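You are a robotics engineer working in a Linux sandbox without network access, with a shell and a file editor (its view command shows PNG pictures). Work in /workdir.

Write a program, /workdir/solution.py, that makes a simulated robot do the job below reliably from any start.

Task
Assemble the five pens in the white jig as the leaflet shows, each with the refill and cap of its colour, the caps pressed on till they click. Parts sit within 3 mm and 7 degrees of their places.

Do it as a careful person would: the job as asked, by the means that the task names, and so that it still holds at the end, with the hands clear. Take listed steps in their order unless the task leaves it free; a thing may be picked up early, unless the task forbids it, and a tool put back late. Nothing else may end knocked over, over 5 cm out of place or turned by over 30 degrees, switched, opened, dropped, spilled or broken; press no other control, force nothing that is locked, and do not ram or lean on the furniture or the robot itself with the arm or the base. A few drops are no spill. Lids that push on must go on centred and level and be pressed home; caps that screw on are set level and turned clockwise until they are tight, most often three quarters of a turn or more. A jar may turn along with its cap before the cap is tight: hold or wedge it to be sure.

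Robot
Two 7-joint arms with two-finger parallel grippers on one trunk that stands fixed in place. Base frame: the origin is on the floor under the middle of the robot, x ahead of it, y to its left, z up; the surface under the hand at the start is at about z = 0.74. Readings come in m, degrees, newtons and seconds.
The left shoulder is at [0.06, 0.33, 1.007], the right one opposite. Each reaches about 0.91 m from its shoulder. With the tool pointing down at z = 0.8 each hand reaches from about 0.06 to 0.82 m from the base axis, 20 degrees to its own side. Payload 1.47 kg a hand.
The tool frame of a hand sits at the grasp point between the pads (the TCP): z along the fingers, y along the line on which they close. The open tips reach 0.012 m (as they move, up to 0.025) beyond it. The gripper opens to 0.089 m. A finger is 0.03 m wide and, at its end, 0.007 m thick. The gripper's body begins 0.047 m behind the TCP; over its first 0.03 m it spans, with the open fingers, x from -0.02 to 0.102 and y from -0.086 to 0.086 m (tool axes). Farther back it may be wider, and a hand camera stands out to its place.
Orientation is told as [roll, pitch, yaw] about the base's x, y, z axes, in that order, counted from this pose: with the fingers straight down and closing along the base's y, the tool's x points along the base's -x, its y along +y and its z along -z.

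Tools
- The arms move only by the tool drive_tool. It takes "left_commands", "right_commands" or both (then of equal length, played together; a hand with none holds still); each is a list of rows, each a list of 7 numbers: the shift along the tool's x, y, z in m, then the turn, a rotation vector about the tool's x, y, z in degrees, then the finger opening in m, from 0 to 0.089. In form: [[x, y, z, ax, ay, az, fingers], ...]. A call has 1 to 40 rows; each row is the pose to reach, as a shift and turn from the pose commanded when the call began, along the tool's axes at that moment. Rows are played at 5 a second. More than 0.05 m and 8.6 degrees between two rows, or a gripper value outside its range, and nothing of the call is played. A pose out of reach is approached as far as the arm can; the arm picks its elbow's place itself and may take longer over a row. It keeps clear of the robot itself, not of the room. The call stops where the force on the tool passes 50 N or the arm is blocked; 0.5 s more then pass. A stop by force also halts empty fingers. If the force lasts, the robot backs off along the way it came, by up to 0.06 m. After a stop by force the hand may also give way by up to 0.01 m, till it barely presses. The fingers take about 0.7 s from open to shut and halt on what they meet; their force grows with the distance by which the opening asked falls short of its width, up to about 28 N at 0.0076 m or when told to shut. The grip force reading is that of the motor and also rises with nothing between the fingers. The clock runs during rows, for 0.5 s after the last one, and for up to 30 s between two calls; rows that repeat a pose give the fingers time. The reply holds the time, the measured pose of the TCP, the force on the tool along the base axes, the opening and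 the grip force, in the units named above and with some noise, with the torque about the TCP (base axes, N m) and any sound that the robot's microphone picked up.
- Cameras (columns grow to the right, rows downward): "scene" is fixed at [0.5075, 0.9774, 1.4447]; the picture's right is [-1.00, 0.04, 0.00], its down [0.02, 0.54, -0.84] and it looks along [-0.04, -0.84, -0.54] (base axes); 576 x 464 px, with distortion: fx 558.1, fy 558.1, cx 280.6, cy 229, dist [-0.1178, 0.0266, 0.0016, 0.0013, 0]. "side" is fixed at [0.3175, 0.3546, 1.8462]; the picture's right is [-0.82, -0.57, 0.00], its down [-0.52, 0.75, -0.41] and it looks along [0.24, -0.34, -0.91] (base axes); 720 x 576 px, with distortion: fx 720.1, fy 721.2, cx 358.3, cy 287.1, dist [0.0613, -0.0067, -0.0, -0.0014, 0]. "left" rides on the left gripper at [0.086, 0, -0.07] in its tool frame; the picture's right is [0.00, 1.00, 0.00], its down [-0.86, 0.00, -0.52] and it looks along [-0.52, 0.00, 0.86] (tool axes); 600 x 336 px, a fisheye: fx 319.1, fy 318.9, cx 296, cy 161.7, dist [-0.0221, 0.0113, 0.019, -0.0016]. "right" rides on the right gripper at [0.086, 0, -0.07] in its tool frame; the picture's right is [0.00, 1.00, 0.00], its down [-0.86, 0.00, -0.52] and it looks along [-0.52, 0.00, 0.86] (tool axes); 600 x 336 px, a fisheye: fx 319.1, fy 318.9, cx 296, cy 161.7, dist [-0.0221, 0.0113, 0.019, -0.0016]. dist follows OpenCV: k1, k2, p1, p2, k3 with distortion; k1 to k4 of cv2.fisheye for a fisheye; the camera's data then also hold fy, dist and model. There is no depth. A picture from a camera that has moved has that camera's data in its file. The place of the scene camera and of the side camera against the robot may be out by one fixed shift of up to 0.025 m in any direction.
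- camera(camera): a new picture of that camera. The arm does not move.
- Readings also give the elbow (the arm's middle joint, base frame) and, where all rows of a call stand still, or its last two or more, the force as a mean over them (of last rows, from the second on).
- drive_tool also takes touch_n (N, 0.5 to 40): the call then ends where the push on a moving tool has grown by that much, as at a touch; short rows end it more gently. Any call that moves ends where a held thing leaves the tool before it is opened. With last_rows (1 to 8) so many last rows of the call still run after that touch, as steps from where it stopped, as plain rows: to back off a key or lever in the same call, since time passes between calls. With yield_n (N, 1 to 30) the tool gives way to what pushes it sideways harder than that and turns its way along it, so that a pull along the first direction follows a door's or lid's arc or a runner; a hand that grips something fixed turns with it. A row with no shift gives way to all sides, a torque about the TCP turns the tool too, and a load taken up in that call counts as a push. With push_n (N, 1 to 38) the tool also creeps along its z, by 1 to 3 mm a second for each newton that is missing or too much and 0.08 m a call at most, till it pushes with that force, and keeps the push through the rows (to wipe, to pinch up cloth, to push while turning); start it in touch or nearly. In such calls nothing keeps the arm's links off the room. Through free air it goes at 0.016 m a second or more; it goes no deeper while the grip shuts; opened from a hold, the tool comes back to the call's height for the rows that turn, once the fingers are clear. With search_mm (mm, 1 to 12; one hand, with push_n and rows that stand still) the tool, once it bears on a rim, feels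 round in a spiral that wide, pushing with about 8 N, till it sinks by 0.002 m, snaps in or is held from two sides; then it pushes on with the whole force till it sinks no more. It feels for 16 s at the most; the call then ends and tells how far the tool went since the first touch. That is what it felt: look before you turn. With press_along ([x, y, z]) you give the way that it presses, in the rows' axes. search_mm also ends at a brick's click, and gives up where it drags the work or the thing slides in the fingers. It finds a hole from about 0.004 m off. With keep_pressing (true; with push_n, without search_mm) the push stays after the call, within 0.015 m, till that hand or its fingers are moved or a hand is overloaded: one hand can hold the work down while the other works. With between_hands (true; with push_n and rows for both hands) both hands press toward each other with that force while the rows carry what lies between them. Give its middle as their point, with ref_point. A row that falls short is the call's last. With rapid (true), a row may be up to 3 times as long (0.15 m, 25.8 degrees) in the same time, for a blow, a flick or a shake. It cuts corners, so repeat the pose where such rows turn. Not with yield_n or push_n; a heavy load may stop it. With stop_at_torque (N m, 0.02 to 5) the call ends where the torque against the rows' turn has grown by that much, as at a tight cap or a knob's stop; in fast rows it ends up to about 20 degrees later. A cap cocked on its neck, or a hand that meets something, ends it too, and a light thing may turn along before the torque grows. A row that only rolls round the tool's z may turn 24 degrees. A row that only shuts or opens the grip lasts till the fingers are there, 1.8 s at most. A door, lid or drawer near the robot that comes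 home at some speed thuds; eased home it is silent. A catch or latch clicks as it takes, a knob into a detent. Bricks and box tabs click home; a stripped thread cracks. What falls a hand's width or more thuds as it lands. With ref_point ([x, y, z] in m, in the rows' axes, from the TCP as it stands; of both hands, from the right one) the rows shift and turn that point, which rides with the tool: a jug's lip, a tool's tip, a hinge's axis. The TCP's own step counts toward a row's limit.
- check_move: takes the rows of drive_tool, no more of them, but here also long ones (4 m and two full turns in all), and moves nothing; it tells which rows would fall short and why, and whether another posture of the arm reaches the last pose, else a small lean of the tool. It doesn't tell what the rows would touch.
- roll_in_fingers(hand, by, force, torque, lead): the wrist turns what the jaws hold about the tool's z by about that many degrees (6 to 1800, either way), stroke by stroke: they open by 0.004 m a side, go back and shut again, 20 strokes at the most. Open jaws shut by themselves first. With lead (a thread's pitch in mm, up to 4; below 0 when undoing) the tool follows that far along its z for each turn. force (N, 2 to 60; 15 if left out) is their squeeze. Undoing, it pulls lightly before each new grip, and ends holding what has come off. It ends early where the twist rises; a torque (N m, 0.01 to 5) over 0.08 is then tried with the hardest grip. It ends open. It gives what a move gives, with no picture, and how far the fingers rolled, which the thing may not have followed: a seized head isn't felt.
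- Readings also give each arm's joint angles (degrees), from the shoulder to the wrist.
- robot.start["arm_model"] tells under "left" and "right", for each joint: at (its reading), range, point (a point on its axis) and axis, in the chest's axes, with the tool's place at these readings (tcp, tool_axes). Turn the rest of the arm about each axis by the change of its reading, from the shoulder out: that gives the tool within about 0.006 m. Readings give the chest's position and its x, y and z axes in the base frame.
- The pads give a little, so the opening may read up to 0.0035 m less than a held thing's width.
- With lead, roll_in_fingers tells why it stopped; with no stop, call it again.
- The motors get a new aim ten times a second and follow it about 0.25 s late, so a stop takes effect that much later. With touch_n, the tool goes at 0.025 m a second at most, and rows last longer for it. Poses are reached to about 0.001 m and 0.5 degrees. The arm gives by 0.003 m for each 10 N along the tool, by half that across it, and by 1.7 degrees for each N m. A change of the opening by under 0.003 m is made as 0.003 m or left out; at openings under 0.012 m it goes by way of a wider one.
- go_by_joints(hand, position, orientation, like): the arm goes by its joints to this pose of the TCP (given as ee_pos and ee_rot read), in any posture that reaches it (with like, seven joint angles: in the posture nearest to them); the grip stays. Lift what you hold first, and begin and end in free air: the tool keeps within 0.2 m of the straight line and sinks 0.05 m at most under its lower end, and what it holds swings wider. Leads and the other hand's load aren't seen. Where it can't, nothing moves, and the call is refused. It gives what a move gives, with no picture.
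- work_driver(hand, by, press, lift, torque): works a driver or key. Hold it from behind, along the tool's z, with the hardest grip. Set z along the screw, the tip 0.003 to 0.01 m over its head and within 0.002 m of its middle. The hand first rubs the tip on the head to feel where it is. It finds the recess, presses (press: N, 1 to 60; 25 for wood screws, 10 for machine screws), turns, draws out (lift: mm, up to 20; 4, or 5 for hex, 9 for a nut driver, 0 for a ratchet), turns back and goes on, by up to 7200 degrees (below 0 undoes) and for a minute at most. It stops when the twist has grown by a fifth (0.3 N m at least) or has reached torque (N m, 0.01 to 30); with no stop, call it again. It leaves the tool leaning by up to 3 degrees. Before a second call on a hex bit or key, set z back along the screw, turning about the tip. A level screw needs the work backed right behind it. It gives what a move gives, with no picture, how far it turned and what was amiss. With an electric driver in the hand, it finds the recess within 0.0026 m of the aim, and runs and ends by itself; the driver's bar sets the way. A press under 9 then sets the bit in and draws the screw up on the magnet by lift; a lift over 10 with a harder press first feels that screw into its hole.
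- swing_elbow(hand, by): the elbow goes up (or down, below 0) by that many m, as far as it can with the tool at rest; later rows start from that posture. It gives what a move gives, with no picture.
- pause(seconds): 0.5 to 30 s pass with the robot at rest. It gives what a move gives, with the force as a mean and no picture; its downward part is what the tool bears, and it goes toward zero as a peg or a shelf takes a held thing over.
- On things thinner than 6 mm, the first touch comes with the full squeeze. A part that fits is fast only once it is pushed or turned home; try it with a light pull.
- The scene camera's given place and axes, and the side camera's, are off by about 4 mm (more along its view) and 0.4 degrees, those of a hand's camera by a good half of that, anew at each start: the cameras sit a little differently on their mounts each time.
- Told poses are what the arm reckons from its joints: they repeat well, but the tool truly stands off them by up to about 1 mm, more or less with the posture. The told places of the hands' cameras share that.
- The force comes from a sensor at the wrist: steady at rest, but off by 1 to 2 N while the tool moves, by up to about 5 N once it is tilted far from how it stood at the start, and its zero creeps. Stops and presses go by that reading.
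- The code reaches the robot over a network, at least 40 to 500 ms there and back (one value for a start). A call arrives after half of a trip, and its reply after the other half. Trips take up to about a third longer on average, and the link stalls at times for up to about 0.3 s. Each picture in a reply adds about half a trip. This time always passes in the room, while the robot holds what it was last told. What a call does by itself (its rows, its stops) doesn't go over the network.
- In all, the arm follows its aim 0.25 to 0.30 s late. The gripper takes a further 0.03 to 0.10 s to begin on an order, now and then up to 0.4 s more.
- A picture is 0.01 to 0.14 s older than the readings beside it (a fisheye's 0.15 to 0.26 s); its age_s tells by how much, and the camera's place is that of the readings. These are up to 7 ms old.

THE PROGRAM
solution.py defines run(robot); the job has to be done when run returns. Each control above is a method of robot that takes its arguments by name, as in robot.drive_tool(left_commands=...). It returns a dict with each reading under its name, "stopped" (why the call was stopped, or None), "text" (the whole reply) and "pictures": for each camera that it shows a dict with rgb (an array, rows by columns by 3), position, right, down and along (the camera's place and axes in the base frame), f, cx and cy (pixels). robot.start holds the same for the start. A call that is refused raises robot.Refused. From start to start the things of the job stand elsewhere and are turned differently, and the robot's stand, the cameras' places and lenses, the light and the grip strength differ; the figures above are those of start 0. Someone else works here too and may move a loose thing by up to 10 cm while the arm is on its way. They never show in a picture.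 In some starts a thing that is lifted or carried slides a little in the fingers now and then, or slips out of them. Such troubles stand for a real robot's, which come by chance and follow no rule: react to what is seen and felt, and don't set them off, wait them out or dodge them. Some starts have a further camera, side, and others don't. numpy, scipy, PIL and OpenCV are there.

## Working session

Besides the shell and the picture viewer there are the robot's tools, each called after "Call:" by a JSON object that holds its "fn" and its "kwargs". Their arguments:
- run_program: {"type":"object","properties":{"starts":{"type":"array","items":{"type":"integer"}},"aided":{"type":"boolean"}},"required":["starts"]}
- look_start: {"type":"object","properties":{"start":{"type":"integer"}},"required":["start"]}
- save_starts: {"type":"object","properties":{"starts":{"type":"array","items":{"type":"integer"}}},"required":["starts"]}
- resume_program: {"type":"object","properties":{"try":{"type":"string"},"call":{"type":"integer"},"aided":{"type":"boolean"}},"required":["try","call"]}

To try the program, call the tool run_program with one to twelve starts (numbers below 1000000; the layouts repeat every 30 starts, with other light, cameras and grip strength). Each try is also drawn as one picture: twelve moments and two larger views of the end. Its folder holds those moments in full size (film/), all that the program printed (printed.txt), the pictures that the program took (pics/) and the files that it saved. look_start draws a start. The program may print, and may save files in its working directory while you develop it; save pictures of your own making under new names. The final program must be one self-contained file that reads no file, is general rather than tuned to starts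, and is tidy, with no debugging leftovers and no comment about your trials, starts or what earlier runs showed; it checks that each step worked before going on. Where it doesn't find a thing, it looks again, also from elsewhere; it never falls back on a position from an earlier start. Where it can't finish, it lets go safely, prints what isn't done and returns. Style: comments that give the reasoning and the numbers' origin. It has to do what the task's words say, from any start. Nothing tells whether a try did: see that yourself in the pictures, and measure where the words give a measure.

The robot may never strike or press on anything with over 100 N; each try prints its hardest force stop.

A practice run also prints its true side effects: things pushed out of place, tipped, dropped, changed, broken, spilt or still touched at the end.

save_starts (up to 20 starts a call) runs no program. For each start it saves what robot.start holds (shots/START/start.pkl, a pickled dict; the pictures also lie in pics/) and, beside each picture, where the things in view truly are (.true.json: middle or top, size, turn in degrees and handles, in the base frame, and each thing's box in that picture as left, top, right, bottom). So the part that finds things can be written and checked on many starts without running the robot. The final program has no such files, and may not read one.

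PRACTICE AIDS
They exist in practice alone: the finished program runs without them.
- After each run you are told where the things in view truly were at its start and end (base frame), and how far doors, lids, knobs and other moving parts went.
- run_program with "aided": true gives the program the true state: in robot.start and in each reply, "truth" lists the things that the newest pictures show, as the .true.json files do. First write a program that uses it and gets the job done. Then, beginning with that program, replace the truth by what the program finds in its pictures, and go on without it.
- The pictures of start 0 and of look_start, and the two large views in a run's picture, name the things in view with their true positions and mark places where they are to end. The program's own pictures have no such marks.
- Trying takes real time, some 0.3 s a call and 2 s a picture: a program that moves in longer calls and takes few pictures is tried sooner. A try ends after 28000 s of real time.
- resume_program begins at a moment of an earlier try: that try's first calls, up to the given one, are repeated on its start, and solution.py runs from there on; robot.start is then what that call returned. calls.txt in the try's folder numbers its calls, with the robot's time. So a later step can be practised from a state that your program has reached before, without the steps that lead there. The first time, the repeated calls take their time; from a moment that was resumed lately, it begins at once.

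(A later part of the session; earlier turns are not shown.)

```bash
cd /workdir && cat src/e_hand.py src/f_cell.py
```

```text
# ---------------------------------------------------------------- the hands
SHOULDER = np.array([0.06, 0.33, 1.007])            # the left one; the right one lies opposite
# From the arm model: the wrist's centre lies 0.247 m behind the TCP and 0.076 m
# toward the shoulder, and the stretched arm holds it 0.649 m from the shoulder.
WRIST_BACK, WRIST_ASIDE, REACH = 0.247, 0.076, 0.632
STEEP = 35                          # a tool that leans more than this brings the wrist near to straight
CLEAR = TABLE + 0.195               # with the TCP this high the fingertips pass 25 mm over a finished pen
OVERHEAD = TABLE + 0.24             # and here a part may swing in the fingers, too


def hand_points(opening):
    """Points on the parts of a hand that come near the work, in the tool frame."""
    half = opening / 2 / MM
    # Up the outside of a finger, in mm: (half width in x, y, z).
    finger = np.array([(15, half, 24.8), (15, half + 7, 24.8), (15, half + 7, 17), (9, half + 14, 17),
                       (9, half + 14, -14), (13, half + 16, -16), (13, half + 53, -39)])
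    rows = np.vstack([np.linspace(a, b, 5) for a, b in zip(finger, finger[1:])])
    fingers = [(share * x, side * y, z) for x, y, z in rows for share in np.linspace(-1, 1, 7) for side in (-1, 1)]
    body = np.mgrid[-30:31:12, -55:56:11, -47:-46].reshape(3, -1).T
    camera = np.mgrid[60:106:9, -21:22:7, -55:-54].reshape(3, -1).T
    wrist = [turn(yaw) @ [55, 0, z] for yaw in range(0, 360, 20) for z in range(-75, -250, -25)]
    return np.vstack([fingers, body, camera, wrist]) * MM


def between(start, stops, step):
    """Poses on straight lines through some stops, close enough to be rows of one call."""
    path = []
    for stop in stops:
        swing = np.hypot(stop.pitch - start.pitch, stop.yaw - start.yaw)
        count = int(max(np.linalg.norm(stop.position - start.position) / step, swing / 7.5)) + 1
        path += [Pose(*(a + share * (b - a) for a, b in zip(start, stop))) for share in np.arange(1, count + 1) / count]
        start = stop
    return path


class Link:
    """The calls to the robot, with its latest readings."""

    def __init__(self, robot):
        self.robot, self.reading = robot, robot.start
        self.clicks = 0

    def call(self, control, **arguments):
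        try:
            self.reading = getattr(self.robot, control)(**arguments)
        except self.robot.Refused as refusal:
            raise Trouble(f"{control} was refused: {refusal}") from refusal
        self.clicks += "snap" in str(self.reading.get("heard"))
        return self.reading["stopped"]

    def picture(self, camera):
        return self.robot.camera(camera=camera)["pictures"][camera]


class Hand:
    """One arm with its gripper and camera."""

    def __init__(self, link, name):
        self.link, self.name = link, name
        self.side = 1 if name == "left" else -1
        self.shoulder = SHOULDER * [1, self.side, 1]
        self.asked, self.yaw, self.parked = WIDE, 0.0, False
        self.held = None
        self.mount, self.gain = np.zeros(6), None
        self.offset = np.zeros(3)   # the two arms' reckonings differ by a millimetre or two

    # ---- readings

    def read(self, what):
        return self.link.reading[f"{self.name}_{what}"]

    @property
    def position(self):
        return self.read("ee_pos") + self.offset

    @property
    def axes(self):
        return tool_axes(*self.read("ee_rot"))

    @property
    def pose(self):
        roll, pitch, yaw = self.read("ee_rot")
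        return Pose(self.position, pitch, self.yaw + wrap(yaw - self.yaw))

    @property
    def opening(self):
        return self.read("opening")

    @property
    def load(self):
        """The force with which the work pushes the tool up."""
        return self.read("contact_force")[2]

    def look(self):
        view = View(self.link.picture(self.name), self)
        if self.gain is None:       # the grey table fills most of a first, wide view
            self.gain = view.gain = 110 / np.median(view.raw[view.free > 0], axis=0)
        return view

    # ---- what the arm can do

    def bearing(self, point):
        return heading(point - self.shoulder)

    def facing(self, point, twist, pitch=0):
        """A pose at this point, or as near as the arm reaches, with its yaw counted from the arm's bearing."""
        return self.within_reach(Pose(point, pitch, self.bearing(point) + twist))

    def stretch(self, pose):
        """How far the wrist's centre lies from the shoulder in this pose."""
        along = pose.axes[:, 2]
        way = pose.position - WRIST_BACK * along - self.shoulder
        return np.linalg.norm(way - WRIST_ASIDE * unit(way - (way @ along) * along))

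    def within_reach(self, pose):
        """The pose, drawn toward the shoulder as far as need be."""
        inward = unit(level(self.shoulder - pose.position, 0))
        while self.stretch(pose) > REACH + 10 * MM:
            pose = pose.at(pose.position + 2 * MM * inward)
        return pose

    def strain(self, pose, lift):
        """How awkward a pose is for the arm, which has to rise from it by so much."""
        beyond = self.stretch(pose.at(pose.position + lift * UP)) - REACH
        # The last joint is in its middle at a twist of -180 degrees. Past its ends the elbow has to swing.
        twist = pose.yaw - self.bearing(pose.position)
        wound = abs(twist + 180) - 172
        # Leaning far and straight outward, the tool would come in line with the forearm.
        in_line = abs(pose.pitch) > STEEP and abs(wrap(twist + 180 * (pose.pitch > 0))) < 20
        if beyond > 10 * MM or wound > 42 or in_line:
            return np.inf
        return max(beyond, 0) / MM * 5 + max(wound, 0) * 0.3 + abs(twist + 18) * 0.02

    # ---- moving

    def drive(self, rows, **guards):
        rows = [[float(value) for value in (*row, self.asked)] for row in rows]
        stopped = self.link.call("drive_tool", **{f"{self.name}_commands": rows}, **guards)
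        self.yaw, self.parked = self.pose.yaw, False
        if self.held and self.opening < self.held.kind.width / 2:
            part, self.held = self.held, None
            part.foot = self.position
            raise Trouble(f"{part} has slipped out of the fingers")
        return stopped

    def row(self, pose):
        """The row that leads from the present pose to this one."""
        return [*self.axes.T @ (pose.position - self.position),
                *Rotation.from_matrix(self.axes.T @ pose.axes).as_rotvec(degrees=True)]

    def follow(self, stops, step=40 * MM, **guards):
        """Go through these poses. Returns why it stopped, if it did."""
        path = between(self.pose, stops, step)
        # A row is a turn from the call's start, so one call has to stay under half a turn.
        batch = 22 if np.ptp([pose.yaw for pose in path]) > 150 else 35
        for start in range(0, len(path), batch):
            leg = between(self.pose, path[start:start + batch], step)
            leg += [leg[-1]] * 2    # the arm follows late, and the pictures later still
            stopped = self.drive([self.row(pose) for pose in leg], **guards)
            if stopped:
                return stopped
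        return None

    def go(self, goal, via=(), step=40 * MM, precise=False):
        """Move through free air, and check the arrival."""
        stopped = self.follow([*via, goal], step)
        for _ in range(2):
            row = self.row(goal)
            miss, slant = np.linalg.norm(row[:3]), np.linalg.norm(row[3:])
            if stopped or (miss < (0.3 * MM if precise else 2 * MM) and slant < (0.4 if precise else 1.5)):
                break
            stopped = self.follow([goal], step)
        row = self.row(goal)
        if stopped or np.linalg.norm(row[:3]) > 5 * MM or np.linalg.norm(row[3:]) > 4:
            raise Trouble(f"the {self.name} hand did not reach {goal.position.round(3)}: {stopped}")

    def rise(self, height, step=20 * MM):
        """Straight up as far as the arm reaches, if the TCP is lower."""
        if self.position[2] < height - 2 * MM:
            path = between(self.pose, [self.pose.at_height(height)], step - 3 * MM)
            self.follow([self.within_reach(pose) for pose in path], 45 * MM)

    def travel(self, goal, height=CLEAR, via=(), opening=None):
        """Up to this height, across by way of some poses, and down to the goal."""
        steep = max(abs(self.pose.pitch), abs(goal.pitch)) > STEEP
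        height = max(height, OVERHEAD * steep)
        self.rise(height)
        self.asked = opening if opening is not None else self.asked
        high = [pose.at_height(max(height, pose.position[2])) for pose in (self.pose, *via, goal)]
        if steep:                   # turning upright keeps the wrist bent the same way all along
            high = [pose._replace(pitch=0) for pose in high] + high[-1:]
        self.go(goal, [self.within_reach(pose) for pose in high[1 - steep:]], 30 * MM if self.held else 40 * MM)

    def grip(self, opening):
        self.held, self.asked = None, opening
        self.drive([[0] * 6])

    def park(self):
        """Out of the other hand's way, with the elbow up and the last joint wound the way the plans expect."""
        if self.parked:
            return
        self.rise(1.0)
        place = np.array([0.36, self.side * 0.40, 1.06])
        bearing = float(self.bearing(place))
        self.link.call("go_by_joints", hand=self.name, position=place.tolist(), orientation=[0, 0, bearing - 25],
                       like=[-self.side * bearing, -20, 0, 125, 0, 80, self.side * 155])
        self.yaw, self.parked = bearing - 25, True


# ---------------------------------------------------------------- finding things
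class Cell:
    """The work place and what is known of it."""

    def __init__(self, robot):
        self.link = Link(robot)
        self.left, self.right = self.hands = Hand(self.link, "left"), Hand(self.link, "right")
        self.racks = {self.right: Rack((RING, CAP), TABLE + 14 * MM),
                      self.left: Rack((BARREL, REFILL), TABLE + 36 * MM)}
        self.parts = [part for rack in self.racks.values() for part in rack.parts]
        self.jig = None

    def things(self, without=None):
        """All whose place is known, but for one rack and what stands in it."""
        racks = [rack for rack in self.racks.values() if rack.found and rack is not without]
        return [self.jig, *racks, *(part for rack in racks for part in rack.stored),
                *(part for part in self.parts if part.state in (LOOSE, SET))]

    def in_pen(self, kind, pen):
        return next((part for part in self.parts if (part.state, part.kind, part.pen) == (SET, kind, pen)), None)

    def seat(self, part):
        return level(self.jig.hole(part.pen), part.kind.seated)

    def use(self, hand):
        """Only one hand is over the work at a time."""
        for other in self.hands:
            if other is not hand:
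                other.park()
        return hand

    def nearest(self, point):
        """The hand at work, unless the other one is much nearer."""
        return self.use(min(self.hands, key=lambda hand: np.linalg.norm(point - hand.shoulder) + 0.05 * hand.parked))

    # ---- at the start

    def search(self, hand, find, places, what):
        """Look down on the table from one place after the other until find(view) gives something."""
        for place in places:
            pose = self.use(hand).facing(np.array(place), -10)
            hand.travel(pose._replace(yaw=min(pose.yaw, 0)), OVERHEAD, opening=WIDE)
            found = find(hand.look())
            if found:
                return found
        raise Trouble(f"{what} is nowhere to be seen")

    def calibrate(self, hand, twist):
        """Find the jig, then the camera's true place on the hand from views of it all round.

        Returns the colours of the dots.
        """
        places = [(x, hand.side * y, 1.02) for x in (0.53, 0.62, 0.43) for y in (0.04, -0.08, 0.16)]
        jig = self.search(hand, Jig.find, places, "the jig")
        inward = unit(level(hand.shoulder - jig.middle, 0))
        low = hand.facing(level(jig.middle, 0.92) + 0.02 * inward, twist).position
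        # Turns on the spot show the tool's axis; height and lean tell shift from tilt.
        poses = [hand.facing(low, twist - swing) for swing in (0, 45, 90)]
        poses += [hand.facing(low + 0.09 * UP + 0.03 * inward, twist - 20),
                  hand.facing(low - 0.03 * UP, twist, -25), hand.facing(low - 0.03 * UP, twist)]
        views = []
        for pose in poses:
            hand.go(pose)
            views.append(hand.look())
        # The told mount is a few mm out, so the jig is first fitted to each view by itself.
        seen = [jig.moved(*fit(lambda values: (jig.moved(*values).outlines(view), ()), [4 * MM, 4 * MM, 1])[0])
                for view in views]
        mount, jig = self.adjust(views, seen)

        def trace(values):
            moved = jig.moved(*values[6:])
            return [line for view in views for line in moved.outlines(view.mounted(mount + values[:6]))], ()

        values, support = fit(trace, [2 * MM] * 3 + [0.3] * 3 + [2 * MM] * 2 + [0.5], search=False)
        if support < 0.7:
            raise Trouble(f"the {hand.name} camera's views of the jig do not agree")
        hand.mount, jig = mount + values[:6], jig.moved(*values[6:])
        self.jig = self.jig or jig
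        hand.offset = hand.offset + self.jig.middle - jig.middle
        view = views[0].mounted(hand.mount)
        white = np.array([jig.dot(pen) + PITCH / 2 * LEFT for pen in range(1, PENS)])
        hand.gain = view.gain = 150 / np.median(view.lookup(view.raw, view.project(white)), axis=0)
        return view.colours(view.project(jig.spots()[PENS:]))

    @staticmethod
    def adjust(views, seen):
        """The mount and the one jig that explain where the jig appeared in each view."""
        def misfit(values):
            points = seen[0].moved(*values[6:]).spots()
            return np.concatenate([(view.mounted(values[:6]).project(points) - view.project(jig.spots())).ravel()
                                   for view, jig in zip(views, seen)] + [values / spread])

        spread = np.array([3 * MM] * 3 + [0.3] * 3 + [5 * MM] * 2 + [1])
        values = least_squares(misfit, np.zeros(9), x_scale=spread, loss="soft_l1").x
        return values[:6], seen[0].moved(*values[6:])

    def find_rack(self, hand, twist=-10):
        """Search for this hand's rack, at its last known place first. Returns a close view of it."""
        rack = self.racks[hand]
        things = self.things(without=rack)
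        places = [(x, hand.side * y, 1.04) for y in (0.22, 0.34, 0.10) for x in (0.50, 0.62, 0.38)]
        if rack.found:
            places.insert(0, level(rack.middle - 0.06 * AHEAD, 1.04))
        self.search(hand, lambda view: rack.find(view, things), places, rack.name)
        # Seen from aside of the rows, the parts do not hide each other.
        yaw = min(rack.yaw - 35, hand.bearing(rack.middle)) + twist
        hand.go(hand.within_reach(Pose(level(rack.middle, 0.96) - 0.02 * turn(yaw)[:, 0], 0, yaw)))
        view = hand.look()
        if not (rack.follow([view], things) or rack.find(view, things)):
            raise Trouble(f"{rack.name} is lost again")
        return view

    def read_colours(self, rack, view, dots):
        """Give each barrel, refill and cap the pen whose dot has its colour."""
        for kind in rack.kinds:
            if kind is RING:
                continue
            parts = [part for part in rack.parts if part.kind is kind]
            paints = [view.colours(part.face(view, self.things())) for part in parts]
            unlike = np.array([np.linalg.norm(chroma(np.median(paint, axis=0)) - chroma(dots), axis=1)
                               if len(paint) > 3 else np.ones(PENS) for paint in paints])
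            pens = linear_sum_assignment(unlike)[1]
            # Four clear colours also settle the fifth.
            if np.sum(unlike[range(PENS), pens] < np.sort(unlike)[:, 1]) < PENS - 1:
                raise Trouble(f"the colours of the {kind.name}s are unclear")
            for part, pen in zip(parts, pens):
                colour = chroma(dots[pen])
                part.pen, part.tint = pen, unit(colour) if np.linalg.norm(colour) > 0.15 else DARK

    def survey(self, hand):
        """Calibrate a hand and get to know its rack; from other sides if that fails."""
        for twist in (-8, -25, -45):
            try:
                dots = self.calibrate(hand, twist)
                return self.read_colours(self.racks[hand], self.find_rack(hand, twist), dots)
            except Trouble as trouble:
                print(f"Looking again: {trouble}.")
        raise Trouble(f"the {hand.name} hand cannot make out the kit")

    # ---- during the work

    def orbit(self, place, height):
        """Views from four sides, taken by turning the hand on the spot."""
        hand, views = self.nearest(place), []
        twists = [-10, -100, -190, -280]
        for twist in twists[::-1] if hand.yaw - hand.bearing(place) < -150 else twists:
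            hand.travel(hand.facing(level(place, height), twist), height, opening=WIDE)
            views.append(hand.look())
        return views

    def seek(self, part):
        """Find a part whose place is in doubt: where it last was, then all round the jig."""
        others = [self.jig.at(x, y) for x in (-0.16, 0.02) for y in (0, 0.2, -0.2)]
        for place in [part.foot, *sorted(others, key=lambda other: np.linalg.norm(other - part.foot))]:
            views = self.orbit(place, OVERHEAD)
            for hand, rack in self.racks.items():
                near = np.linalg.norm((rack.middle - place)[:2]) < ROLL
                if near and not rack.follow(views, self.things(without=rack)):
                    self.find_rack(hand)
            likely = [part.placed(foot) for foot in (part.rack.home(part), self.seat(part))]
            found = find_stray(part, views, self.things(), place, likely)
            if found:
                at_home = found.upright and np.linalg.norm(found.top - likely[0].top) < 5 * MM
                part.foot, part.axis, part.state = found.foot, found.axis, STORED if at_home else LOOSE
                return True
        return False

    def sight_pen(self, view, pen, held=()):
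        """Measure the hole of a pen and what stands in it. Returns the hole's middle and whether all was seen."""
        things = [*self.things(), *held]
        filled = [other for other in range(PENS) if self.in_pen(BARREL, other)]
        values, support = fit(lambda values: (self.jig.moved(*values, 0).outlines(view, filled), things), [MM, MM])
        hole = self.jig.moved(*values * (support > SEEN), 0).hole(pen)
        barrel, refill, ring, cap = (self.in_pen(kind, pen) for kind in KINDS)
        supports = []
        if cap:                     # it hides the rest
            return hole, cap.locate([view], cap.swaying(MM, 2 * MM), things) > SEEN
        if barrel:                  # it rocks in its hole
            top, barrel.foot = barrel.top, level(hole, BARREL.seated)
            if ring:                # it hides most of the barrel, and rides on it with 1 mm of play
                supports.append(ring.locate([view], shifting(1.5 * MM), things))
                barrel.axis = unit(ring.foot - barrel.foot)
                barrel.locate([view], barrel.swaying(0.5 * MM, 0.7 * MM), things)
            else:
                barrel.axis = unit(top - barrel.foot)
                supports.append(barrel.locate([view], barrel.swaying(0.7 * MM, 1.5 * MM), things))
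        if refill:                  # it leans on the neck
            refill.foot, refill.axis = barrel.at(REFILL.seated - BARREL.seated), barrel.axis
            supports.append(refill.locate([view], refill.swaying(0.7 * MM, 3 * MM), things))
        return hole, min(supports, default=1) > SEEN
```

```bash
cd /workdir && cat src/g_plan.py src/h_work.py src/z_dev.py; cat dv.py; cat t18.py
```

```text
# ---------------------------------------------------------------- how to take hold
GAP = 10 * MM                       # the fingers open this much wider than a part
HOVER = 25 * MM                     # a part is carried this far above what it has to pass
SLANT = 45                          # the most that the tool may lean before its camera or wrist comes too low


class Hold(namedtuple("Hold", "foot axis station")):
    """How a part lies in the fingers: its foot and axis in the tool frame, and where on it the pads are."""

    @property
    def lean(self):
        """How far the tool has to lean outward for the part to be upright."""
        return np.degrees(np.arctan2(-self.axis[0], -self.axis[2]))

    def carrying(self, foot, yaw):
        """The tool's pose that holds the part upright with its foot at this place."""
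        pose = Pose(foot, -self.lean, yaw)
        return pose.at(foot - pose.axes @ self.foot)

    def taking(self, part, yaw):
        """The tool's pose that gets this hold on the part where it is."""
        ahead, _, up = UP if part.upright else part.axis @ turn(yaw)
        pose = Pose(part.foot, wrap(np.degrees(np.arctan2(ahead, up)) - self.lean), yaw)
        return pose.at(part.at(self.station) - pose.axes @ (self.foot + self.station * self.axis))


def end_hold(kind, lean, tips):
    """From its top end: the part through the middle of the pads, which reach down to tips."""
    axis = tool_axes(0, -lean, 0).T @ UP
    station = (max(tips, 0) + min(kind.length, tips + 2 * PAD)) / 2
    # The corner of the pad on the camera's side is the hand's lowest point.
    depth = (station - tips + np.array([PAD, 0, FINGERTIP]) @ axis) / axis[2]
    return Hold(depth * UP - station * axis, axis, station)


def cross_hold(kind, lean, station):
    """From its side: the lowest corners of the pads just reach the table that the part lies on."""
    axis = tool_axes(0, -lean, 0).T @ UP
    below = np.sign(lean) * np.cross(LEFT, axis)
    corner = np.array([PAD * np.sign(below[0].round(3)), 0, FINGERTIP])
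    return Hold(corner - (kind.width / 2 + 0.5 * MM) * below - station * axis, axis, station)


def grips(part):
    """The ways to hold a part as (price, hold, gap). Prices weigh against strain and crowding."""
    kind = part.kind
    holds = [(0.4 * lean, end_hold(kind, lean, kind.tips)) for lean in range(0, STEEP, 4)]
    if part.state == STORED:
        return [(price, hold, GAP) for price, hold in holds]
    # On bare ground, or in a crowd, the fingertips cannot go so far down.
    shallow = max(kind.length - 12 * MM, MM)
    holds += [(5 + 0.4 * lean, end_hold(kind, lean, shallow)) for lean in range(0, STEEP, 4)]
    if not part.upright:
        holds.append((10, cross_hold(kind, SLANT, kind.station)))
        # With any other hold the part cannot be stood upright, and has to be laid down anew first.
        low, high = kind.sections[0][:2]
        stations = np.linspace(low, high, 7)[1:-1]
        for side, tilt, station in itertools.product((1, -1), range(-SLANT, SLANT + 1, 15), stations):
            price = 30 + 0.1 * abs(tilt) + 0.15 * abs(station - kind.length / 2) / MM
            if side * (90 + tilt) != SLANT:
                holds.append((price, cross_hold(kind, side * (90 + tilt), station)))
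    return sorted([(price + extra, hold, gap) for price, hold in holds for extra, gap in ((0, GAP), (6, GAP / 2))],
                  key=lambda grip: grip[0])


def easiest(hand, poses, lift, opening, solids):
    """The pose with the least strain for the arm and the most room for the hand, as (cost, pose)."""
    best = np.inf, None
    shape = hand_points(opening)
    for strain, pose in sorted(((hand.strain(pose, lift), pose) for pose in poses), key=lambda pair: pair[0]):
        if strain >= best[0]:
            break
        points = pose.position + shape @ pose.axes.T
        room = np.array([solid.distance(points).min() for solid in solids]) / MM
        # Fingertips may just touch what a part lies on. Otherwise 4 mm are needed to be safe, and 8 welcome.
        if room.min() > -1.5 and points[:, 2].min() > TABLE - 2 * MM and abs(pose.pitch) < SLANT + 5:
            cost = strain + np.sum(8 * np.maximum(4 - room, 0) + 0.5 * np.maximum(8 - room, 0))
            best = min(best, (cost, pose), key=lambda pair: pair[0])
    return best


Plan = namedtuple("Plan", "cost hand hold gap take put")     # take, put: yaws; put is None for laying down
ALL_ROUND = np.arange(-420, 100, 5)
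TURNS = np.array([-720, -360, 0])


class Planner(Cell):
    """Chooses hands, holds and yaws."""

    def obstacles(self, point, part=None):
        """The solids near a point, but for the parts that stand in line with it and the one to be gripped."""
        def spared(thing):
            return thing is part or (isinstance(thing, Part) and thing.upright
                                     and np.linalg.norm((thing.middle - point)[:2]) < 8 * MM)

        solids = solids_of(thing for thing in self.things() if not spared(thing)).values()
        return [self.jig.solids()["jig"]] + [solid for key, solid in solids_of(
            thing for thing in self.things() if not spared(thing)).items()
            if key != "jig" and solid.distance(level(point, TABLE)[None])[0] < 0.2]

    def skyline(self):
        """The height at which a part's foot is carried."""
        return HOVER + max([JIG_TOP] + [thing.top[2] for thing in self.things() if isinstance(thing, Part)])

    def yaws(self, part):
        """The choices of yaw as (price, yaws for taking, yaws for setting)."""
        if part.kind is CAP and part.state == STORED:
            # The clip points along the rack, and has to point away from the dot. Both yaws
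            # are thus off by the same angle; past 25 degrees the clip would meet a pad.
            return [(0.1 * abs(off), part.rack.yaw + off + TURNS, self.jig.yaw + off + TURNS)
                    for off in sorted(range(-25, 26, 5), key=abs)]
        return [(0, ALL_ROUND if part.upright else heading(part.axis) + np.arange(-540, 181, 180), ALL_ROUND)]

    def plan(self, part):
        """The best way to take the part from where it is, and to set it if that hold allows."""
        kind, seat, high = part.kind, self.seat(part), self.skyline()
        at_part, at_seat = self.obstacles(part.middle, part), self.obstacles(seat, part)
        if part.state == LOOSE:     # the leaflet stands at least 0.13 m behind the holes
            at_part.append(Block(self.jig.at(0.22, 0, OVERHEAD), self.jig.yaw, (0.2, 0.4)))
        freed = level(seat, min(kind.freed, kind.entry))
        random = np.random.default_rng(part.misses)
        best = Plan(np.inf, *[None] * 5)
        for (price, hold, gap), hand, (extra, takes, puts) in itertools.product(
                grips(part), self.hands, self.yaws(part)):
            # Each rack has its hand. After a miss, chance brings other holds into play.
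            own = self.racks[hand] is part.rack if part.state == STORED else not hand.parked
            cost = price + extra + (0 if own else 20 if part.state == STORED else 3) + 5 * part.misses * random.random()
            if cost >= best.cost:
                continue
            trouble, take = easiest(hand, [hold.taking(part, yaw) for yaw in takes], high - part.foot[2],
                                    kind.width + gap, at_part)
            cost, put = cost + trouble, None
            if cost < best.cost and -1 < hold.lean < SLANT + 1:
                trouble, put = easiest(hand, [hold.carrying(freed, yaw) for yaw in puts], high - freed[2],
                                       kind.width + GAP, at_seat)
                cost += trouble
            if cost < best.cost:
                best = Plan(cost, hand, hold, gap, take.yaw, put and put.yaw)
        if best.hand is None:
            raise Trouble(f"no hand can get at {part}")
        return best

    def over(self, hand, point):
        """The easiest pose with the middle between the fingertips at this point."""
        for lean in range(0, STEEP, 4):
            poses = [Pose(point, -lean, yaw) for yaw in ALL_ROUND]
            poses = [pose.at(point - FINGERTIP * pose.axes[:, 2]) for pose in poses]
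            cost, pose = easiest(hand, poses, HOVER, 0, self.obstacles(point))
            if cost < 10:
                return pose
        raise Trouble(f"the {hand.name} hand cannot get over {point.round(3)}")


# ---------------------------------------------------------------- the work
TRIES = 8                           # picks and searches for one part


class Assembly(Planner):
    """The steps of the job."""

    def __init__(self, robot):
        super().__init__(robot)
        self.hold = None            # of the part that a hand has at present
        self.clicked = set()        # the pens whose cap is on

    # ---- picking

    def sight(self, hand, part):
        """Measure a part that is about to be gripped; a stored one moves with its rack."""
        views = [hand.look()]
        if part.state == STORED:
            there = part.rack.follow(views, self.things(without=part.rack))
            modes = part.swaying(0.3 * MM, 1.5 * MM)
        else:
            there, modes = True, part.sliding(1.5 * MM)
        if not there or part.locate(views, modes, self.things()) < SEEN:
            raise Trouble(f"{part} is not where it was")

    def pick(self, part, plan):
        hand, kind = self.use(plan.hand), part.kind
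        pose = plan.hold.taking(part, plan.take)
        lowest = (pose.position + hand_points(0)[:420] @ pose.axes.T)[:, 2].min()
        above = pose.position[2] + max(part.foot[2], part.top[2]) + (15 if part.upright else 30) * MM - lowest
        hand.travel(pose.at_height(above), opening=kind.width + plan.gap)
        self.sight(hand, part)
        pose, aim = plan.hold.taking(part, plan.take), part.at(plan.hold.station)
        hand.go(pose.at_height(above), precise=True)
        hand.follow([pose], 5 * MM, touch_n=4)
        if hand.position[2] > pose.position[2] + 2.5 * MM:
            raise Trouble(f"the fingers met something above {part}")
        # Things may have been moved meanwhile, so the fingers shut only on what is seen between them.
        if part.upright:
            self.sight(hand, part)
        if np.linalg.norm(part.at(plan.hold.station) - aim) > 3 * MM:
            raise Trouble(f"{part} has moved")
        hand.grip(0)
        # A cap's clip adds 3 mm where a pad meets it.
        if not -2 * MM < hand.opening - kind.width < (4.5 if kind is CAP else 2) * MM:
            hand.grip(kind.width + plan.gap)
            raise Trouble(f"the fingers missed {part}")
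        flat = [1, 0, 1]            # the pads centre it
        self.hold = Hold(flat * (hand.axes.T @ (part.foot - hand.position)), unit(flat * (hand.axes.T @ part.axis)),
                         plan.hold.station)
        hand.held, part.state = part, HELD

    def put_down(self, hand):
        """Lay what the hand holds on free table, as flat as may be, with its foot away from the robot."""
        part, hold = hand.held, self.hold
        solids = solids_of(self.things()).values()
        place = max((self.jig.at(x, y, TABLE) for x in (-0.16, -0.2) for y in (0, 0.04, -0.04, 0.08, -0.08)),
                    key=lambda place: min(0.1, *(solid.distance(place[None])[0] for solid in solids)))
        if part.kind in (RING, CAP) and abs(hold.lean) < STEEP:         # these can stand
            pitch, yaw = -hold.lean, 0
        else:
            lying = 90 if hold.lean > -SLANT / 2 else -90
            pitch, yaw = np.clip(lying - hold.lean, -SLANT, SLANT), self.jig.yaw + 90 + lying
        pose = Pose(place, pitch, hand.bearing(place) - 180 + wrap(yaw - hand.bearing(place) + 180))
        ends = (hold.foot + np.outer([0, part.kind.length], hold.axis)) @ pose.axes.T
        bulge = part.kind.width / 2 * np.linalg.norm((pose.axes @ hold.axis)[:2])
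        lowest = min(ends[:, 2].min() - bulge, (hand_points(0) @ pose.axes.T)[:, 2].min())
        pose = pose.at(level(place - ends.mean(axis=0), TABLE - lowest))
        hand.travel(pose.at(pose.position + HOVER * UP), OVERHEAD)
        hand.follow([pose.at(pose.position - MM * UP)], 3 * MM, touch_n=3)
        hand.grip(part.kind.width + GAP)
        part.foot, part.state = place, LOST

    # ---- setting

    def sight_held(self, hand, view, doubt):
        """Measure how the part lies in the fingers now.

        One camera cannot tell every motion from every other. But a part slides
        downward, by its weight, and a bump turns it about where it is gripped.
        """
        part, hold = hand.held, self.hold
        part.foot, part.axis = hand.position + hand.axes @ hold.foot, hand.axes @ hold.axis
        side, length = hand.axes[:, 1], part.kind.length
        ahead = np.cross(side, part.axis)
        swing = np.radians(4 if doubt else 1) * ahead
        aside = (0.8 if doubt else 0.4) * MM * side
        modes = [(6 * MM * UP, 6 * MM * UP), (-hold.station * swing, (length - hold.station) * swing),
                 (0.5 * MM * ahead, 0.5 * MM * ahead), (aside, aside), (0.005 * length * side, 0 * UP)]
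        if part.locate([view], modes, ()) < SEEN:
            raise Trouble(f"{part} is not seen in the fingers")
        self.hold = hold._replace(foot=hand.axes.T @ (part.foot - hand.position), axis=hand.axes.T @ part.axis)

    def way_in(self, part, hole):
        """The way of the part's foot, from above what it has to pass down to where it is let go."""
        kind = part.kind
        if kind is BARREL:
            return [level(hole, JIG_TOP + 10 * MM), level(hole, kind.freed)]
        neck = self.in_pen(BARREL, part.pen).top
        if kind is REFILL:
            return [neck + 10 * MM * UP, level(neck, kind.freed)]
        # Ring and cap first catch the leaning refill's top, then draw it to the barrel's axis.
        catch = level(0.8 * self.in_pen(REFILL, part.pen).top + 0.2 * neck, REFILL_TOP)
        return [catch + 10 * MM * UP, catch - 6 * MM * UP, neck + 8 * MM * UP, level(neck, kind.freed)]

    def lower(self, hand, yaw, stray):
        """Carry the held part to its pen and lower it into its place. Returns the hole's middle."""
        part = hand.held
        kind, hole = part.kind, self.jig.hole(part.pen)
        # The way leads in front of the jig, not over the pens.
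        start, end = ((point - self.jig.middle) @ turn(self.jig.yaw)[:, 1] for point in (hand.position, hole))
        via = [self.hold.carrying(self.jig.at(-0.08, y, self.skyline()), yaw)
               for y in (np.clip(start, -0.12, 0.12), end)]
        hover = self.hold.carrying(level(hole, kind.entry + HOVER), yaw)
        hand.travel(hover, via[0].position[2], via)
        for attempt in range(7):
            view = hand.look()
            self.sight_held(hand, view, stray or attempt > 0)
            hole, _ = self.sight_pen(view, part.pen, [part])
            # After two misses the aim itself is in doubt, so the tries go round it.
            aside = turn(100 * attempt)[:, 0] * (0.4 * attempt * MM if attempt > 1 else 0)
            poses = [self.hold.carrying(foot + aside, yaw) for foot in self.way_in(part, hole)]
            hand.go(poses[0], precise=True)
            hand.follow(poses[1:], 3 * MM, touch_n=4)
            if (hand.position + hand.axes @ self.hold.foot)[2] < kind.caught:
                return hole
            hand.rise(poses[0].position[2], 10 * MM)
            hand.go(self.hold.carrying(level(hole, kind.entry + HOVER), yaw))
        raise Trouble(f"{part} does not go into its place")

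    def press(self, hand, pose, limit):
        """Push down in steps of about 2 N till the click or this force; then take the load off.

        Each step also takes back how far the arm has given way to the side.
        """
        def step(down):
            hand.drive([hand.row(pose.at_height(hand.position[2] - down))] * 2)

        zero, start, clicks = hand.load, hand.position[2], self.link.clicks
        for _ in range(25):
            step(2 * MM)
            if self.link.clicks > clicks or hand.load - zero > limit or start - hand.position[2] > 8 * MM:
                break
        for _ in range(6):
            if hand.load - zero < 2:
                break
            step(-min(0.6 * (hand.load - zero), 6) * MM)

    def set_held(self, hand, yaw, stray):
        """Put the held part in its place, press a cap on if the hold is firm enough, and let go."""
        part, clicks = hand.held, self.link.clicks
        kind = part.kind
        upright = self.hold.carrying
        hole = self.lower(hand, yaw, stray)
        upright = self.hold.carrying(hole, yaw)
        if kind is CAP and self.hold.lean < STEEP and self.link.clicks == clicks:
            self.press(hand, upright, 30)
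        if kind is CAP and self.link.clicks > clicks:
            self.clicked.add(part.pen)
        if kind in (RING, CAP):     # these leave the pen as they were led
            hand.follow([upright.at_height(hand.position[2])])
        hand.grip(kind.width + GAP)
        part.foot, part.axis = level(hole, kind.seated), UP
        hand.rise(max(part.top[2], kind.entry, hand.position[2] - FINGERTIP) + 15 * MM + FINGERTIP)
        self.confirm(hand, part)

    def confirm(self, hand, part):
        """Look whether the part and those below it sit in their places."""
        view_point = level(self.seat(part), max(part.top[2], part.kind.entry) + 15 * MM)
        if abs(hand.pose.pitch) > STEEP or np.linalg.norm(hand.position - view_point) > 2 * FINGERTIP:
            hand.travel(self.over(hand, view_point), opening=part.kind.width + GAP)
        part.state = SET
        if not self.sight_pen(hand.look(), part.pen)[1]:
            raise Trouble(f"{part} is not seen in its place")

    def push(self, part, limit):
        """Press on the top of a standing part with the shut fingertips. Returns whether it clicked."""
        hand, clicks = self.nearest(part.top), self.link.clicks
        pose = self.over(hand, part.top)
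        hand.travel(pose.at(pose.position + 12 * MM * UP), opening=0)
        hand.follow([pose.at(pose.position - 4 * MM * UP)], 2 * MM, touch_n=3)
        if self.link.clicks == clicks:
            self.press(hand, pose, limit)
        hand.rise(pose.position[2] + 15 * MM, 10 * MM)
        return self.link.clicks > clicks

    # ---- one part, and all of them

    def advance(self, part):
        """Do what brings the part nearer to its seat from where it is."""
        kind, seat = part.kind, self.seat(part)
        if part.state == LOOSE and part.upright and np.linalg.norm((part.top - seat)[:2]) < 10 * MM:
            if abs(part.foot[2] - kind.seated) < 3.5 * MM:              # it fell into its place
                return self.confirm(self.nearest(seat), part)
            if kind is REFILL and part.foot[2] < kind.caught and part.misses < 3:       # it hangs in the barrel
                self.push(part, 4)
                part.state = LOST
                return None
        stray, plan = part.state == LOOSE, self.plan(part)
        self.pick(part, plan)
        return self.put_down(plan.hand) if plan.put is None else self.set_held(plan.hand, plan.put, stray)

    def let_go(self):
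        """Put down what a hand still holds."""
        for hand in self.hands:
            if hand.held:
                try:
                    self.put_down(hand)
                except Trouble as trouble:
                    print(f"Letting go: {trouble}.")
                    hand.grip(hand.opening + GAP)

    def install(self, part):
        """Bring a part to its seat from wherever it is or falls. Returns whether that worked."""
        for _ in range(TRIES):
            try:
                if part.state == LOST and not self.seek(part):
                    print(f"Searched everywhere for {part}.")
                    return False
                self.advance(part)
                if part.state == SET and part.kind is CAP and part.pen not in self.clicked:
                    if not self.push(part, 28):
                        raise Trouble(f"{part} did not click")
                    self.clicked.add(part.pen)
                if part.state == SET:
                    return True
            except Trouble as trouble:
                print(f"Trying again: {trouble}.")
                self.let_go()
                part.state, part.misses = LOST, part.misses + 1
        return False

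    def work(self):
        """Do the job, kind by kind as the leaflet shows. Returns what is not done."""
        for hand in self.hands:
            hand.park()
        for hand in self.racks:
            self.survey(hand)
        undone = {}
        for kind in KINDS:
            for part in self.parts:
                if part.kind is kind and part.pen not in undone and not self.install(part):
                    undone[part.pen] = f"{part} is not in its place"
        return list(undone.values())


def run(robot):
    job = Assembly(robot)
    try:
        undone = job.work()
    except Trouble as trouble:
        undone = [str(trouble)]
    for hand in job.hands:
        hand.park()
    print("Not done: " + "; ".join(undone) + "." if undone else "All five pens are assembled.")




# ======== development hooks (not part of the final program)
import pickle, time, traceback, functools
np.set_printoptions(suppress=True)
_N=[0]; _CELL=[None]; _TRUTH=[None]
def _f(v):
    if isinstance(v,Hold): return f"foot {np.round(v.foot*1000,1)} lean {np.degrees(np.arctan2(-v.axis[0],-v.axis[2])):.1f} side {np.degrees(v.axis[1]):.1f}"
    if isinstance(v,tuple): return '('+', '.join(_f(a) for a in v)+')'
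    if isinstance(v,np.ndarray): return str(v.round(4)).replace('\n','')
    if isinstance(v,View): return 'view'
    if isinstance(v,float): return '%.4g'%v
    return str(v)
_LOG=open('log.txt','w')
def _log(*a): print('%6.1f'%_CELL[0].reading['time_s'],*a,file=_LOG,flush=True)
_init=Cell.__init__
def _i(self,robot): _init(self,robot); _CELL[0]=self
Cell.__init__=_i
def _look(self):
    r=self.cell.robot.camera(camera=self.name); picture=r['pictures'][self.name]; _TRUTH[0]=r.get('truth')
    view=View(picture,self.position,self.axes,self.opening,self.mount,self.gain)
    if self.gain is None: self.gain=view.gain=110/np.median(view.raw[view.free>0],axis=0)
    _N[0]+=1
    def pl(ps): return [(p.kind.name,p.slot,p.pen,p.foot,p.axis,p.sunk,p.tint) for p in ps]
    c=self.cell
    pickle.dump(dict(picture=picture,position=self.position,axes=self.axes,opening=self.opening,mount=self.mount,gain=self.gain,truth=r.get('truth'),hand=self.name,
        jig=self.jig and (*self.jig.middle[:2],self.jig.yaw),built=pl(c.built),rack=c.rack and (c.rack.pose,c.rack.middle[2],pl(c.rack.parts))),open('v%03d.pkl'%_N[0],'wb'))
    _log('   look',_N[0],_f(self.position),self.read('ee_rot'))
    return view
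Hand.look=_look
_drive=Hand.drive
def _d(self,rows,**g):
    s=_drive(self,rows,**g); r=self.cell.reading
    _log('   drive' if s or g or r.get('heard') or abs(self.load)>3 else '     .',len(rows),g,_f(self.position),self.read('ee_rot'),'F',self.read('contact_force'),'op',self.opening,'J',self.read('joint angles'),(s or '')[:70],r.get('heard') or '')
    return s
Hand.drive=_d
_loc=Part.locate
def _l(self,view,modes,others=(),**k):
    f,t=self.foot,self.top; s=_loc(self,view,modes,others,**k); e=''
    for th in _TRUTH[0] or []:
        if self.kind.name in th['name'] and 'centre' in th and np.linalg.norm(np.array(th['centre'])-self.at(self.kind.length/2))<0.015:
            e=f"true-est {np.round((np.array(th['centre'])-self.at(self.kind.length/2))*1000,1)} tilt {th['tilt']}"
    _log('   locate',self,'%.2f'%s,'dfoot',np.round((self.foot-f)*1000,1),'dtop',np.round((self.top-t)*1000,1),'tilt %.1f'%np.degrees(np.arccos(self.axis[2])),e)
    return s
Part.locate=_l
def _wrap(cls,name,after=None):
    f=getattr(cls,name)
    def g(self,*a,**k):
        r=f(self,*a,**k); _log(name,*[str(x) for x in a if isinstance(x,Part)],'->',_f(r),after(self,*a) if after else ''); return r
    setattr(cls,name,g)
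for n in ('plan','pick','sight_held','set_down','press','assemble'): _wrap(Cell,n)
_wrap(Cell,'calibrate',lambda s,h:(_f(h.mount),_f(h.jig.middle),_f(h.jig.yaw),_f(h.gain)))
_wrap(Cell,'read_colours',lambda s,*a:[int(p.pen) for p in s.rack.parts])
_wrap(Rack,'find',lambda s,*a:_f(s.pose)); _wrap(Rack,'follow',lambda s,*a:_f(s.pose))
_ti=Trouble.__init__
def _t(self,*a): _ti(self,*a); _log('TROUBLE',*a); print('TROUBLE',_N[0],*a); _log(_CELL[0].reading['text'][:1500] if 'reach' in a[0] else '')
Trouble.__init__=_t
# dev helpers: load the sources, make views from pickles, draw overlays
import glob,pickle,sys,os,types,time
_src=''.join(open(f).read() for f in sorted(glob.glob('/workdir/src/[a-y]_*.py')))
exec(compile(_src,'core','exec'))
np.set_printoptions(suppress=True,linewidth=200)
def overlay(v,outlines,things=(),sc=3,box=None,mask=True):
    im=(255*(v.rgb[...,::-1]/255.)**0.75).astype(np.uint8); im=cv2.resize(im,None,fx=sc,fy=sc,interpolation=cv2.INTER_CUBIC)
    if mask:
        for c in cv2.findContours(1-v.free,cv2.RETR_LIST,cv2.CHAIN_APPROX_SIMPLE)[0]: cv2.polylines(im,[(c*sc+sc//2).astype(np.int32)],True,(255,255,0),1)
    if outlines:
        e=Edges(outlines,things)
        if len(e.pixels):
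            o,w=e.measure(2.0)
            for p,a,b in zip(e.pixels,o,w):
                cv2.circle(im,tuple(np.round(((p+0.5)*sc-0.5)*8).astype(int)),8,(0,255,0) if abs(a)<1.2 and b>0.3 else (255,0,255),-1,cv2.LINE_AA,3)
    if box: im=im[max(box[1],0)*sc:box[3]*sc,max(box[0],0)*sc:box[2]*sc]
    return im.copy()
def sheet(ims,out='/workdir/tmp/a.png',W=1900):
    w=max(i.shape[1] for i in ims); h=max(i.shape[0] for i in ims)
    nc=max(1,min(len(ims),W//w)); nr=-(-len(ims)//nc); S=np.zeros((nr*h,nc*w,3),np.uint8)
    for k,i in enumerate(ims): S[k//nc*h:k//nc*h+i.shape[0],k%nc*w:k%nc*w+i.shape[1]]=i
    cv2.imwrite(out,S)
KN={k.name:k for k in KINDS}
def rv(run,n,start='*'):
    d=pickle.load(open(glob.glob('/workdir/runs/%03d_start%s/v%03d.pkl'%(run,start,n))[0],'rb'))
    v=View(d['picture'],types.SimpleNamespace(position=d['position'],axes=d['axes'],opening=d['opening'],mount=d['mount'],gain=d['gain'],offset=d.get('offset',np.zeros(3))))
    v.rgb=d['picture']['rgb']; v.truth=d['truth']; v.d=d; return v
def world(v):
    """an Assembly with the knowledge that the program had when it took the view"""
    c=Assembly(types.SimpleNamespace(start={})); d=v.d; c.jig=d['jig'] and Jig(*d['jig'])
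    for r,(found,pose) in zip(c.racks.values(),d['racks']):
        if found: r.put(*pose)
    for p,x in zip(c.parts,d['parts']):
        p.state,p.pen,p.foot,p.axis,tint,p.misses=x; p.tint=DARK if tint is not None and np.allclose(tint,DARK) else tint
    for h in c.hands: h.parked=h.name!=d['hand']
    return c
# offline test of the finder on run 018
from dv import *
import re
rows=[];ims=[]
for st in sys.argv[1].split(','):
    loose=[]; racks={}
    for line in open(f'runs/018_start{st}/log.txt'):
        m=re.search(r'EXP (\w+) (\d) (\d) views (\d+) drop \[(.*?)\]',line)
        if not m: continue
        kind,pen,slot,n0=KN[m[1]],int(m[2]),int(m[3]),int(m[4]); drop=np.array(m[5].split(),float)
        views=[rv(18,n0+k,st) for k in range(4)]; d=views[0].d; jig=Jig(*d['jig'])
        left=kind in (BARREL,REFILL)
        rack=Rack((BARREL,REFILL) if left else (RING,CAP),d['rack'][1]); have={(x[0],x[1]):x for x in d['rack'][2]}
        rack.put(*d['rack'][0])
        for p in rack.parts:
            x=have.get((p.kind.name,p.slot))
            if x: p.pen,p.tint=x[2],(BRASS if p.kind is RING else x[6])
            else: p.state=LOST
        racks[left]=rack
        part=[p for p in rack.parts if p.kind is kind and p.slot==slot][0]; part.pen=pen
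        if kind is not RING:
            x=[x for x in rv(18,n0-1,st).d['rack'][2] if x[0]==kind.name and x[1]==slot][0]; part.tint=DARK if np.allclose(x[6],DARK) else x[6]
        things=[jig,*racks.values(),*(p for r in racks.values() for p in r.stored),*loose]
        t=time.time(); f=find_stray(part,views,things,drop,[part.placed(rack.home(part)),part.placed(level(jig.hole(pen),kind.seated))] if kind is BARREL else [part.placed(rack.home(part))]); t=time.time()-t
        if f is None:
            import dv; dv.DEBUG=True; find_stray(part,views,things,drop,[]); dv.DEBUG=False; print(st,n0,kind.name,pen,'NOT FOUND'); continue
        loose.append(f); e=''; rows.append((st,n0,kind.name,pen,f.foot,f.axis,f.tint,solids_of(things)))
        for th in views[-1].truth+views[0].truth:
            if kind.name in th['name'] and 'centre' in th and np.linalg.norm(np.array(th['centre'])-f.middle)<0.02: e=f"err {np.round((np.array(th['centre'])-f.middle)*1000,1)} tilt {th['tilt']}"
        print(st,n0,kind.name,pen,'%.1fs'%t,f.middle.round(3),'tilt %.0f'%np.degrees(np.arccos(f.axis[2])),'glit %.2f %.2f'%(glitter(f,views,things),glitter(reversed_part(f),views,things)),e,flush=True)
        v=max(views,key=lambda v:len(Edges(f.outlines(v),things).pixels)-np.linalg.norm(v.project(f.middle)-[300,120])*0.1); c=v.project(f.middle).astype(int)
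        im=overlay(v,f.outlines(v),things,2,mask=False); cv2.circle(im,tuple((v.project(f.at(-0.004))*2).astype(int)),3,(0,255,255),-1)
        im=cv2.copyMakeBorder(im,200,200,200,200,0)[c[1]*2+200-110:c[1]*2+200+110,c[0]*2+200-110:c[0]*2+200+110].copy(); cv2.putText(im,f'{st}:{n0}',(3,14),0,0.5,(0,255,255),1); ims.append(im)
sheet(ims,'/workdir/tmp/a%s.png'%sys.argv[1][0],1100)
pickle.dump([(*r[:7],{k:(type(x).__name__,tuple(x)) for k,x in r[7].items()}) for r in rows],open('tmp/f18_%s.pkl'%sys.argv[1][0],'wb'))
```

```bash
cd /workdir && cat t18b.py raw.py build.sh exp.sh; ls; ls runs 2>/dev/null | head -50; cat exp/e2.py
```

```text
from dv import *
rows=sum((pickle.load(open(f'tmp/f18_{k}.pkl','rb')) for k in '14'),[]); ims=[]
for st,n0,kn,pen,foot,axis,tint,sol in rows:
    if kn not in ('cap','refill'): continue
    p=Part(KN[kn],None,0).placed(foot,axis); row=[]
    for k in range(4):
        v=rv(18,n0+k,st); _,side,_=p.facing(v); lo,hi=p.kind.sections[0][:2]; o=[]
        for s in (np.arange(lo-0.016,lo+0.008,0.0003),np.arange(hi-0.008,hi+0.016,0.0003)):
            P=p.at(s)[None]+np.arange(-0.011,0.011,0.0003)[:,None,None]*side
            o.append((255*(np.clip(v.colours(v.project(P))/200,0,1))**0.75).astype(np.uint8)[...,::-1])
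        row+=[*o,np.zeros((len(o[0]),8,3),np.uint8)]
    im=np.hstack(row).copy(); cv2.putText(im,f'{st}:{n0}',(2,12),0,0.45,(0,255,255),1); ims.append(im)
sheet(ims,W=1500)
# raw.py run:start scale box n n n
from dv import *
run,st=sys.argv[1].split(':'); sc=float(sys.argv[2]); box=tuple(map(int,sys.argv[3].split(','))) if ',' in sys.argv[3] else (0,0,600,336)
ims=[]
for a in sys.argv[4:]:
    s,n=a.split(':') if ':' in a else (st,a)
    v=rv(int(run),int(n),s); im=(255*(v.rgb[box[1]:box[3],box[0]:box[2],::-1]/255.)**0.75).astype(np.uint8)
    im=cv2.resize(im,None,fx=sc,fy=sc,interpolation=cv2.INTER_CUBIC); cv2.putText(im,a,(5,20),0,0.7,(0,255,255),2); ims.append(im)
sheet(ims)
#!/bin/bash
cd /workdir
if [ "$1" = final ]; then cat src/[a-y]_*.py > solution.py; else cat src/[a-z]_*.py > solution.py; fi
python3 -c "import ast;ast.parse(open('solution.py').read())" && wc -l solution.py
#!/bin/bash
cd /workdir; cat src/[a-z]_*.py exp/$1.py > solution.py; python3 -c "import ast;ast.parse(open('solution.py').read())"
build.sh
cam0.py
dv.py
exp
exp.sh
geo1.py
geo2.py
geo3.py
ik.py
lib0.py
pics
raw.py
reach.py
runs
shots
slides.py
solution.py
src
src_v1
start0
stops.py
sv.py
t18.py
t18b.py
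tmp
up.py
003_start0
004_start0
005_start0
006_start0
007_start0
008_start0
009_start0
010_start0
011_start0
012_start0
013_start0
014_start0
014_start1
014_start7
015_start7
016_start0
016_start1
016_start13
016_start17
016_start2
016_start26
016_start28
016_start3
016_start4
016_start5
016_start6
016_start7
017_start2
017_start3
018_start1
018_start3
018_start4
018_start5

def run(robot):
    c=Cell(robot); c.right.park(); c.left.park()
    rng=np.random.default_rng(int(abs(robot.start['left_ee_pos'][0])*1e4))
    pens=list(rng.permutation(5))
    for h,rack in ((c.left,Rack((BARREL,REFILL),TABLE+36*MM)),(c.right,Rack((RING,CAP),TABLE+14*MM))):
        c.rack=rack; dots=c.calibrate(h); c.read_colours(c.find_rack(h),dots)
        if h is c.left: todo=[p for p in rack.parts if (p.kind is BARREL)==(p.pen in pens[:3])]
        else: todo=[p for p in rack.parts if p.pen in (pens[:2] if p.kind is RING else (0,3,pens[4]))]
        for p in todo:
          try:
            hold,yaw=c.pick(h,p); hole=h.jig.hole(p.pen); high=c.carry_height(p.kind)
            h.rise(h.position[2]+high-p.kind.stored)
            if h.opening>0.002:
                front=hole[0]-0.08
                way=[level((front,h.jig.middle[1]+h.side*0.12),high),level((front,hole[1]),high),level(hole,high)]
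                pts=[];a=level(p.foot,high)
                for b in way:
                    n=int(np.linalg.norm(b-a)/0.02)+1; pts+=[a+(b-a)*k/n for k in range(1,n+1)]; a=b
                k=rng.integers(1,len(pts)); y0=h.read('ee_rot')[2]
                rows=[[*map(float,h.row(*carrying(hold,q,y0))),0.0 if i<k else 0.03] for i,q in enumerate(pts[:k+3])]
                c.reading=robot.drive_tool(**{h.name+'_commands':rows}); drop=pts[k]
            else: drop=p.foot
            h.asked=WIDE; n0=_N[0]+1
            for sw in (10,100,190,280):
                ax=tool_axes(0,0,h.bearing(drop)-sw); h.go(h.within_reach(level(drop,0.98),ax),ax); h.look()
            h.go(h.position,tool_axes(0,0,h.bearing(drop)-20),via=[(h.position,tool_axes(0,0,h.bearing(drop)-150))])
            _log('EXP',p.kind.name,p.pen,p.slot,'views',n0,'drop',_f(drop),[(t['name'],t['centre'],t['tilt']) for t in _TRUTH[0] if p.kind.name in t['name'] and (t['tilt']>4 or abs(t['centre'][2]-p.kind.stored-p.kind.length/2)>0.002)])
          except Trouble: h.grip(0.03); h.rise(0.98)
        h.park()
```

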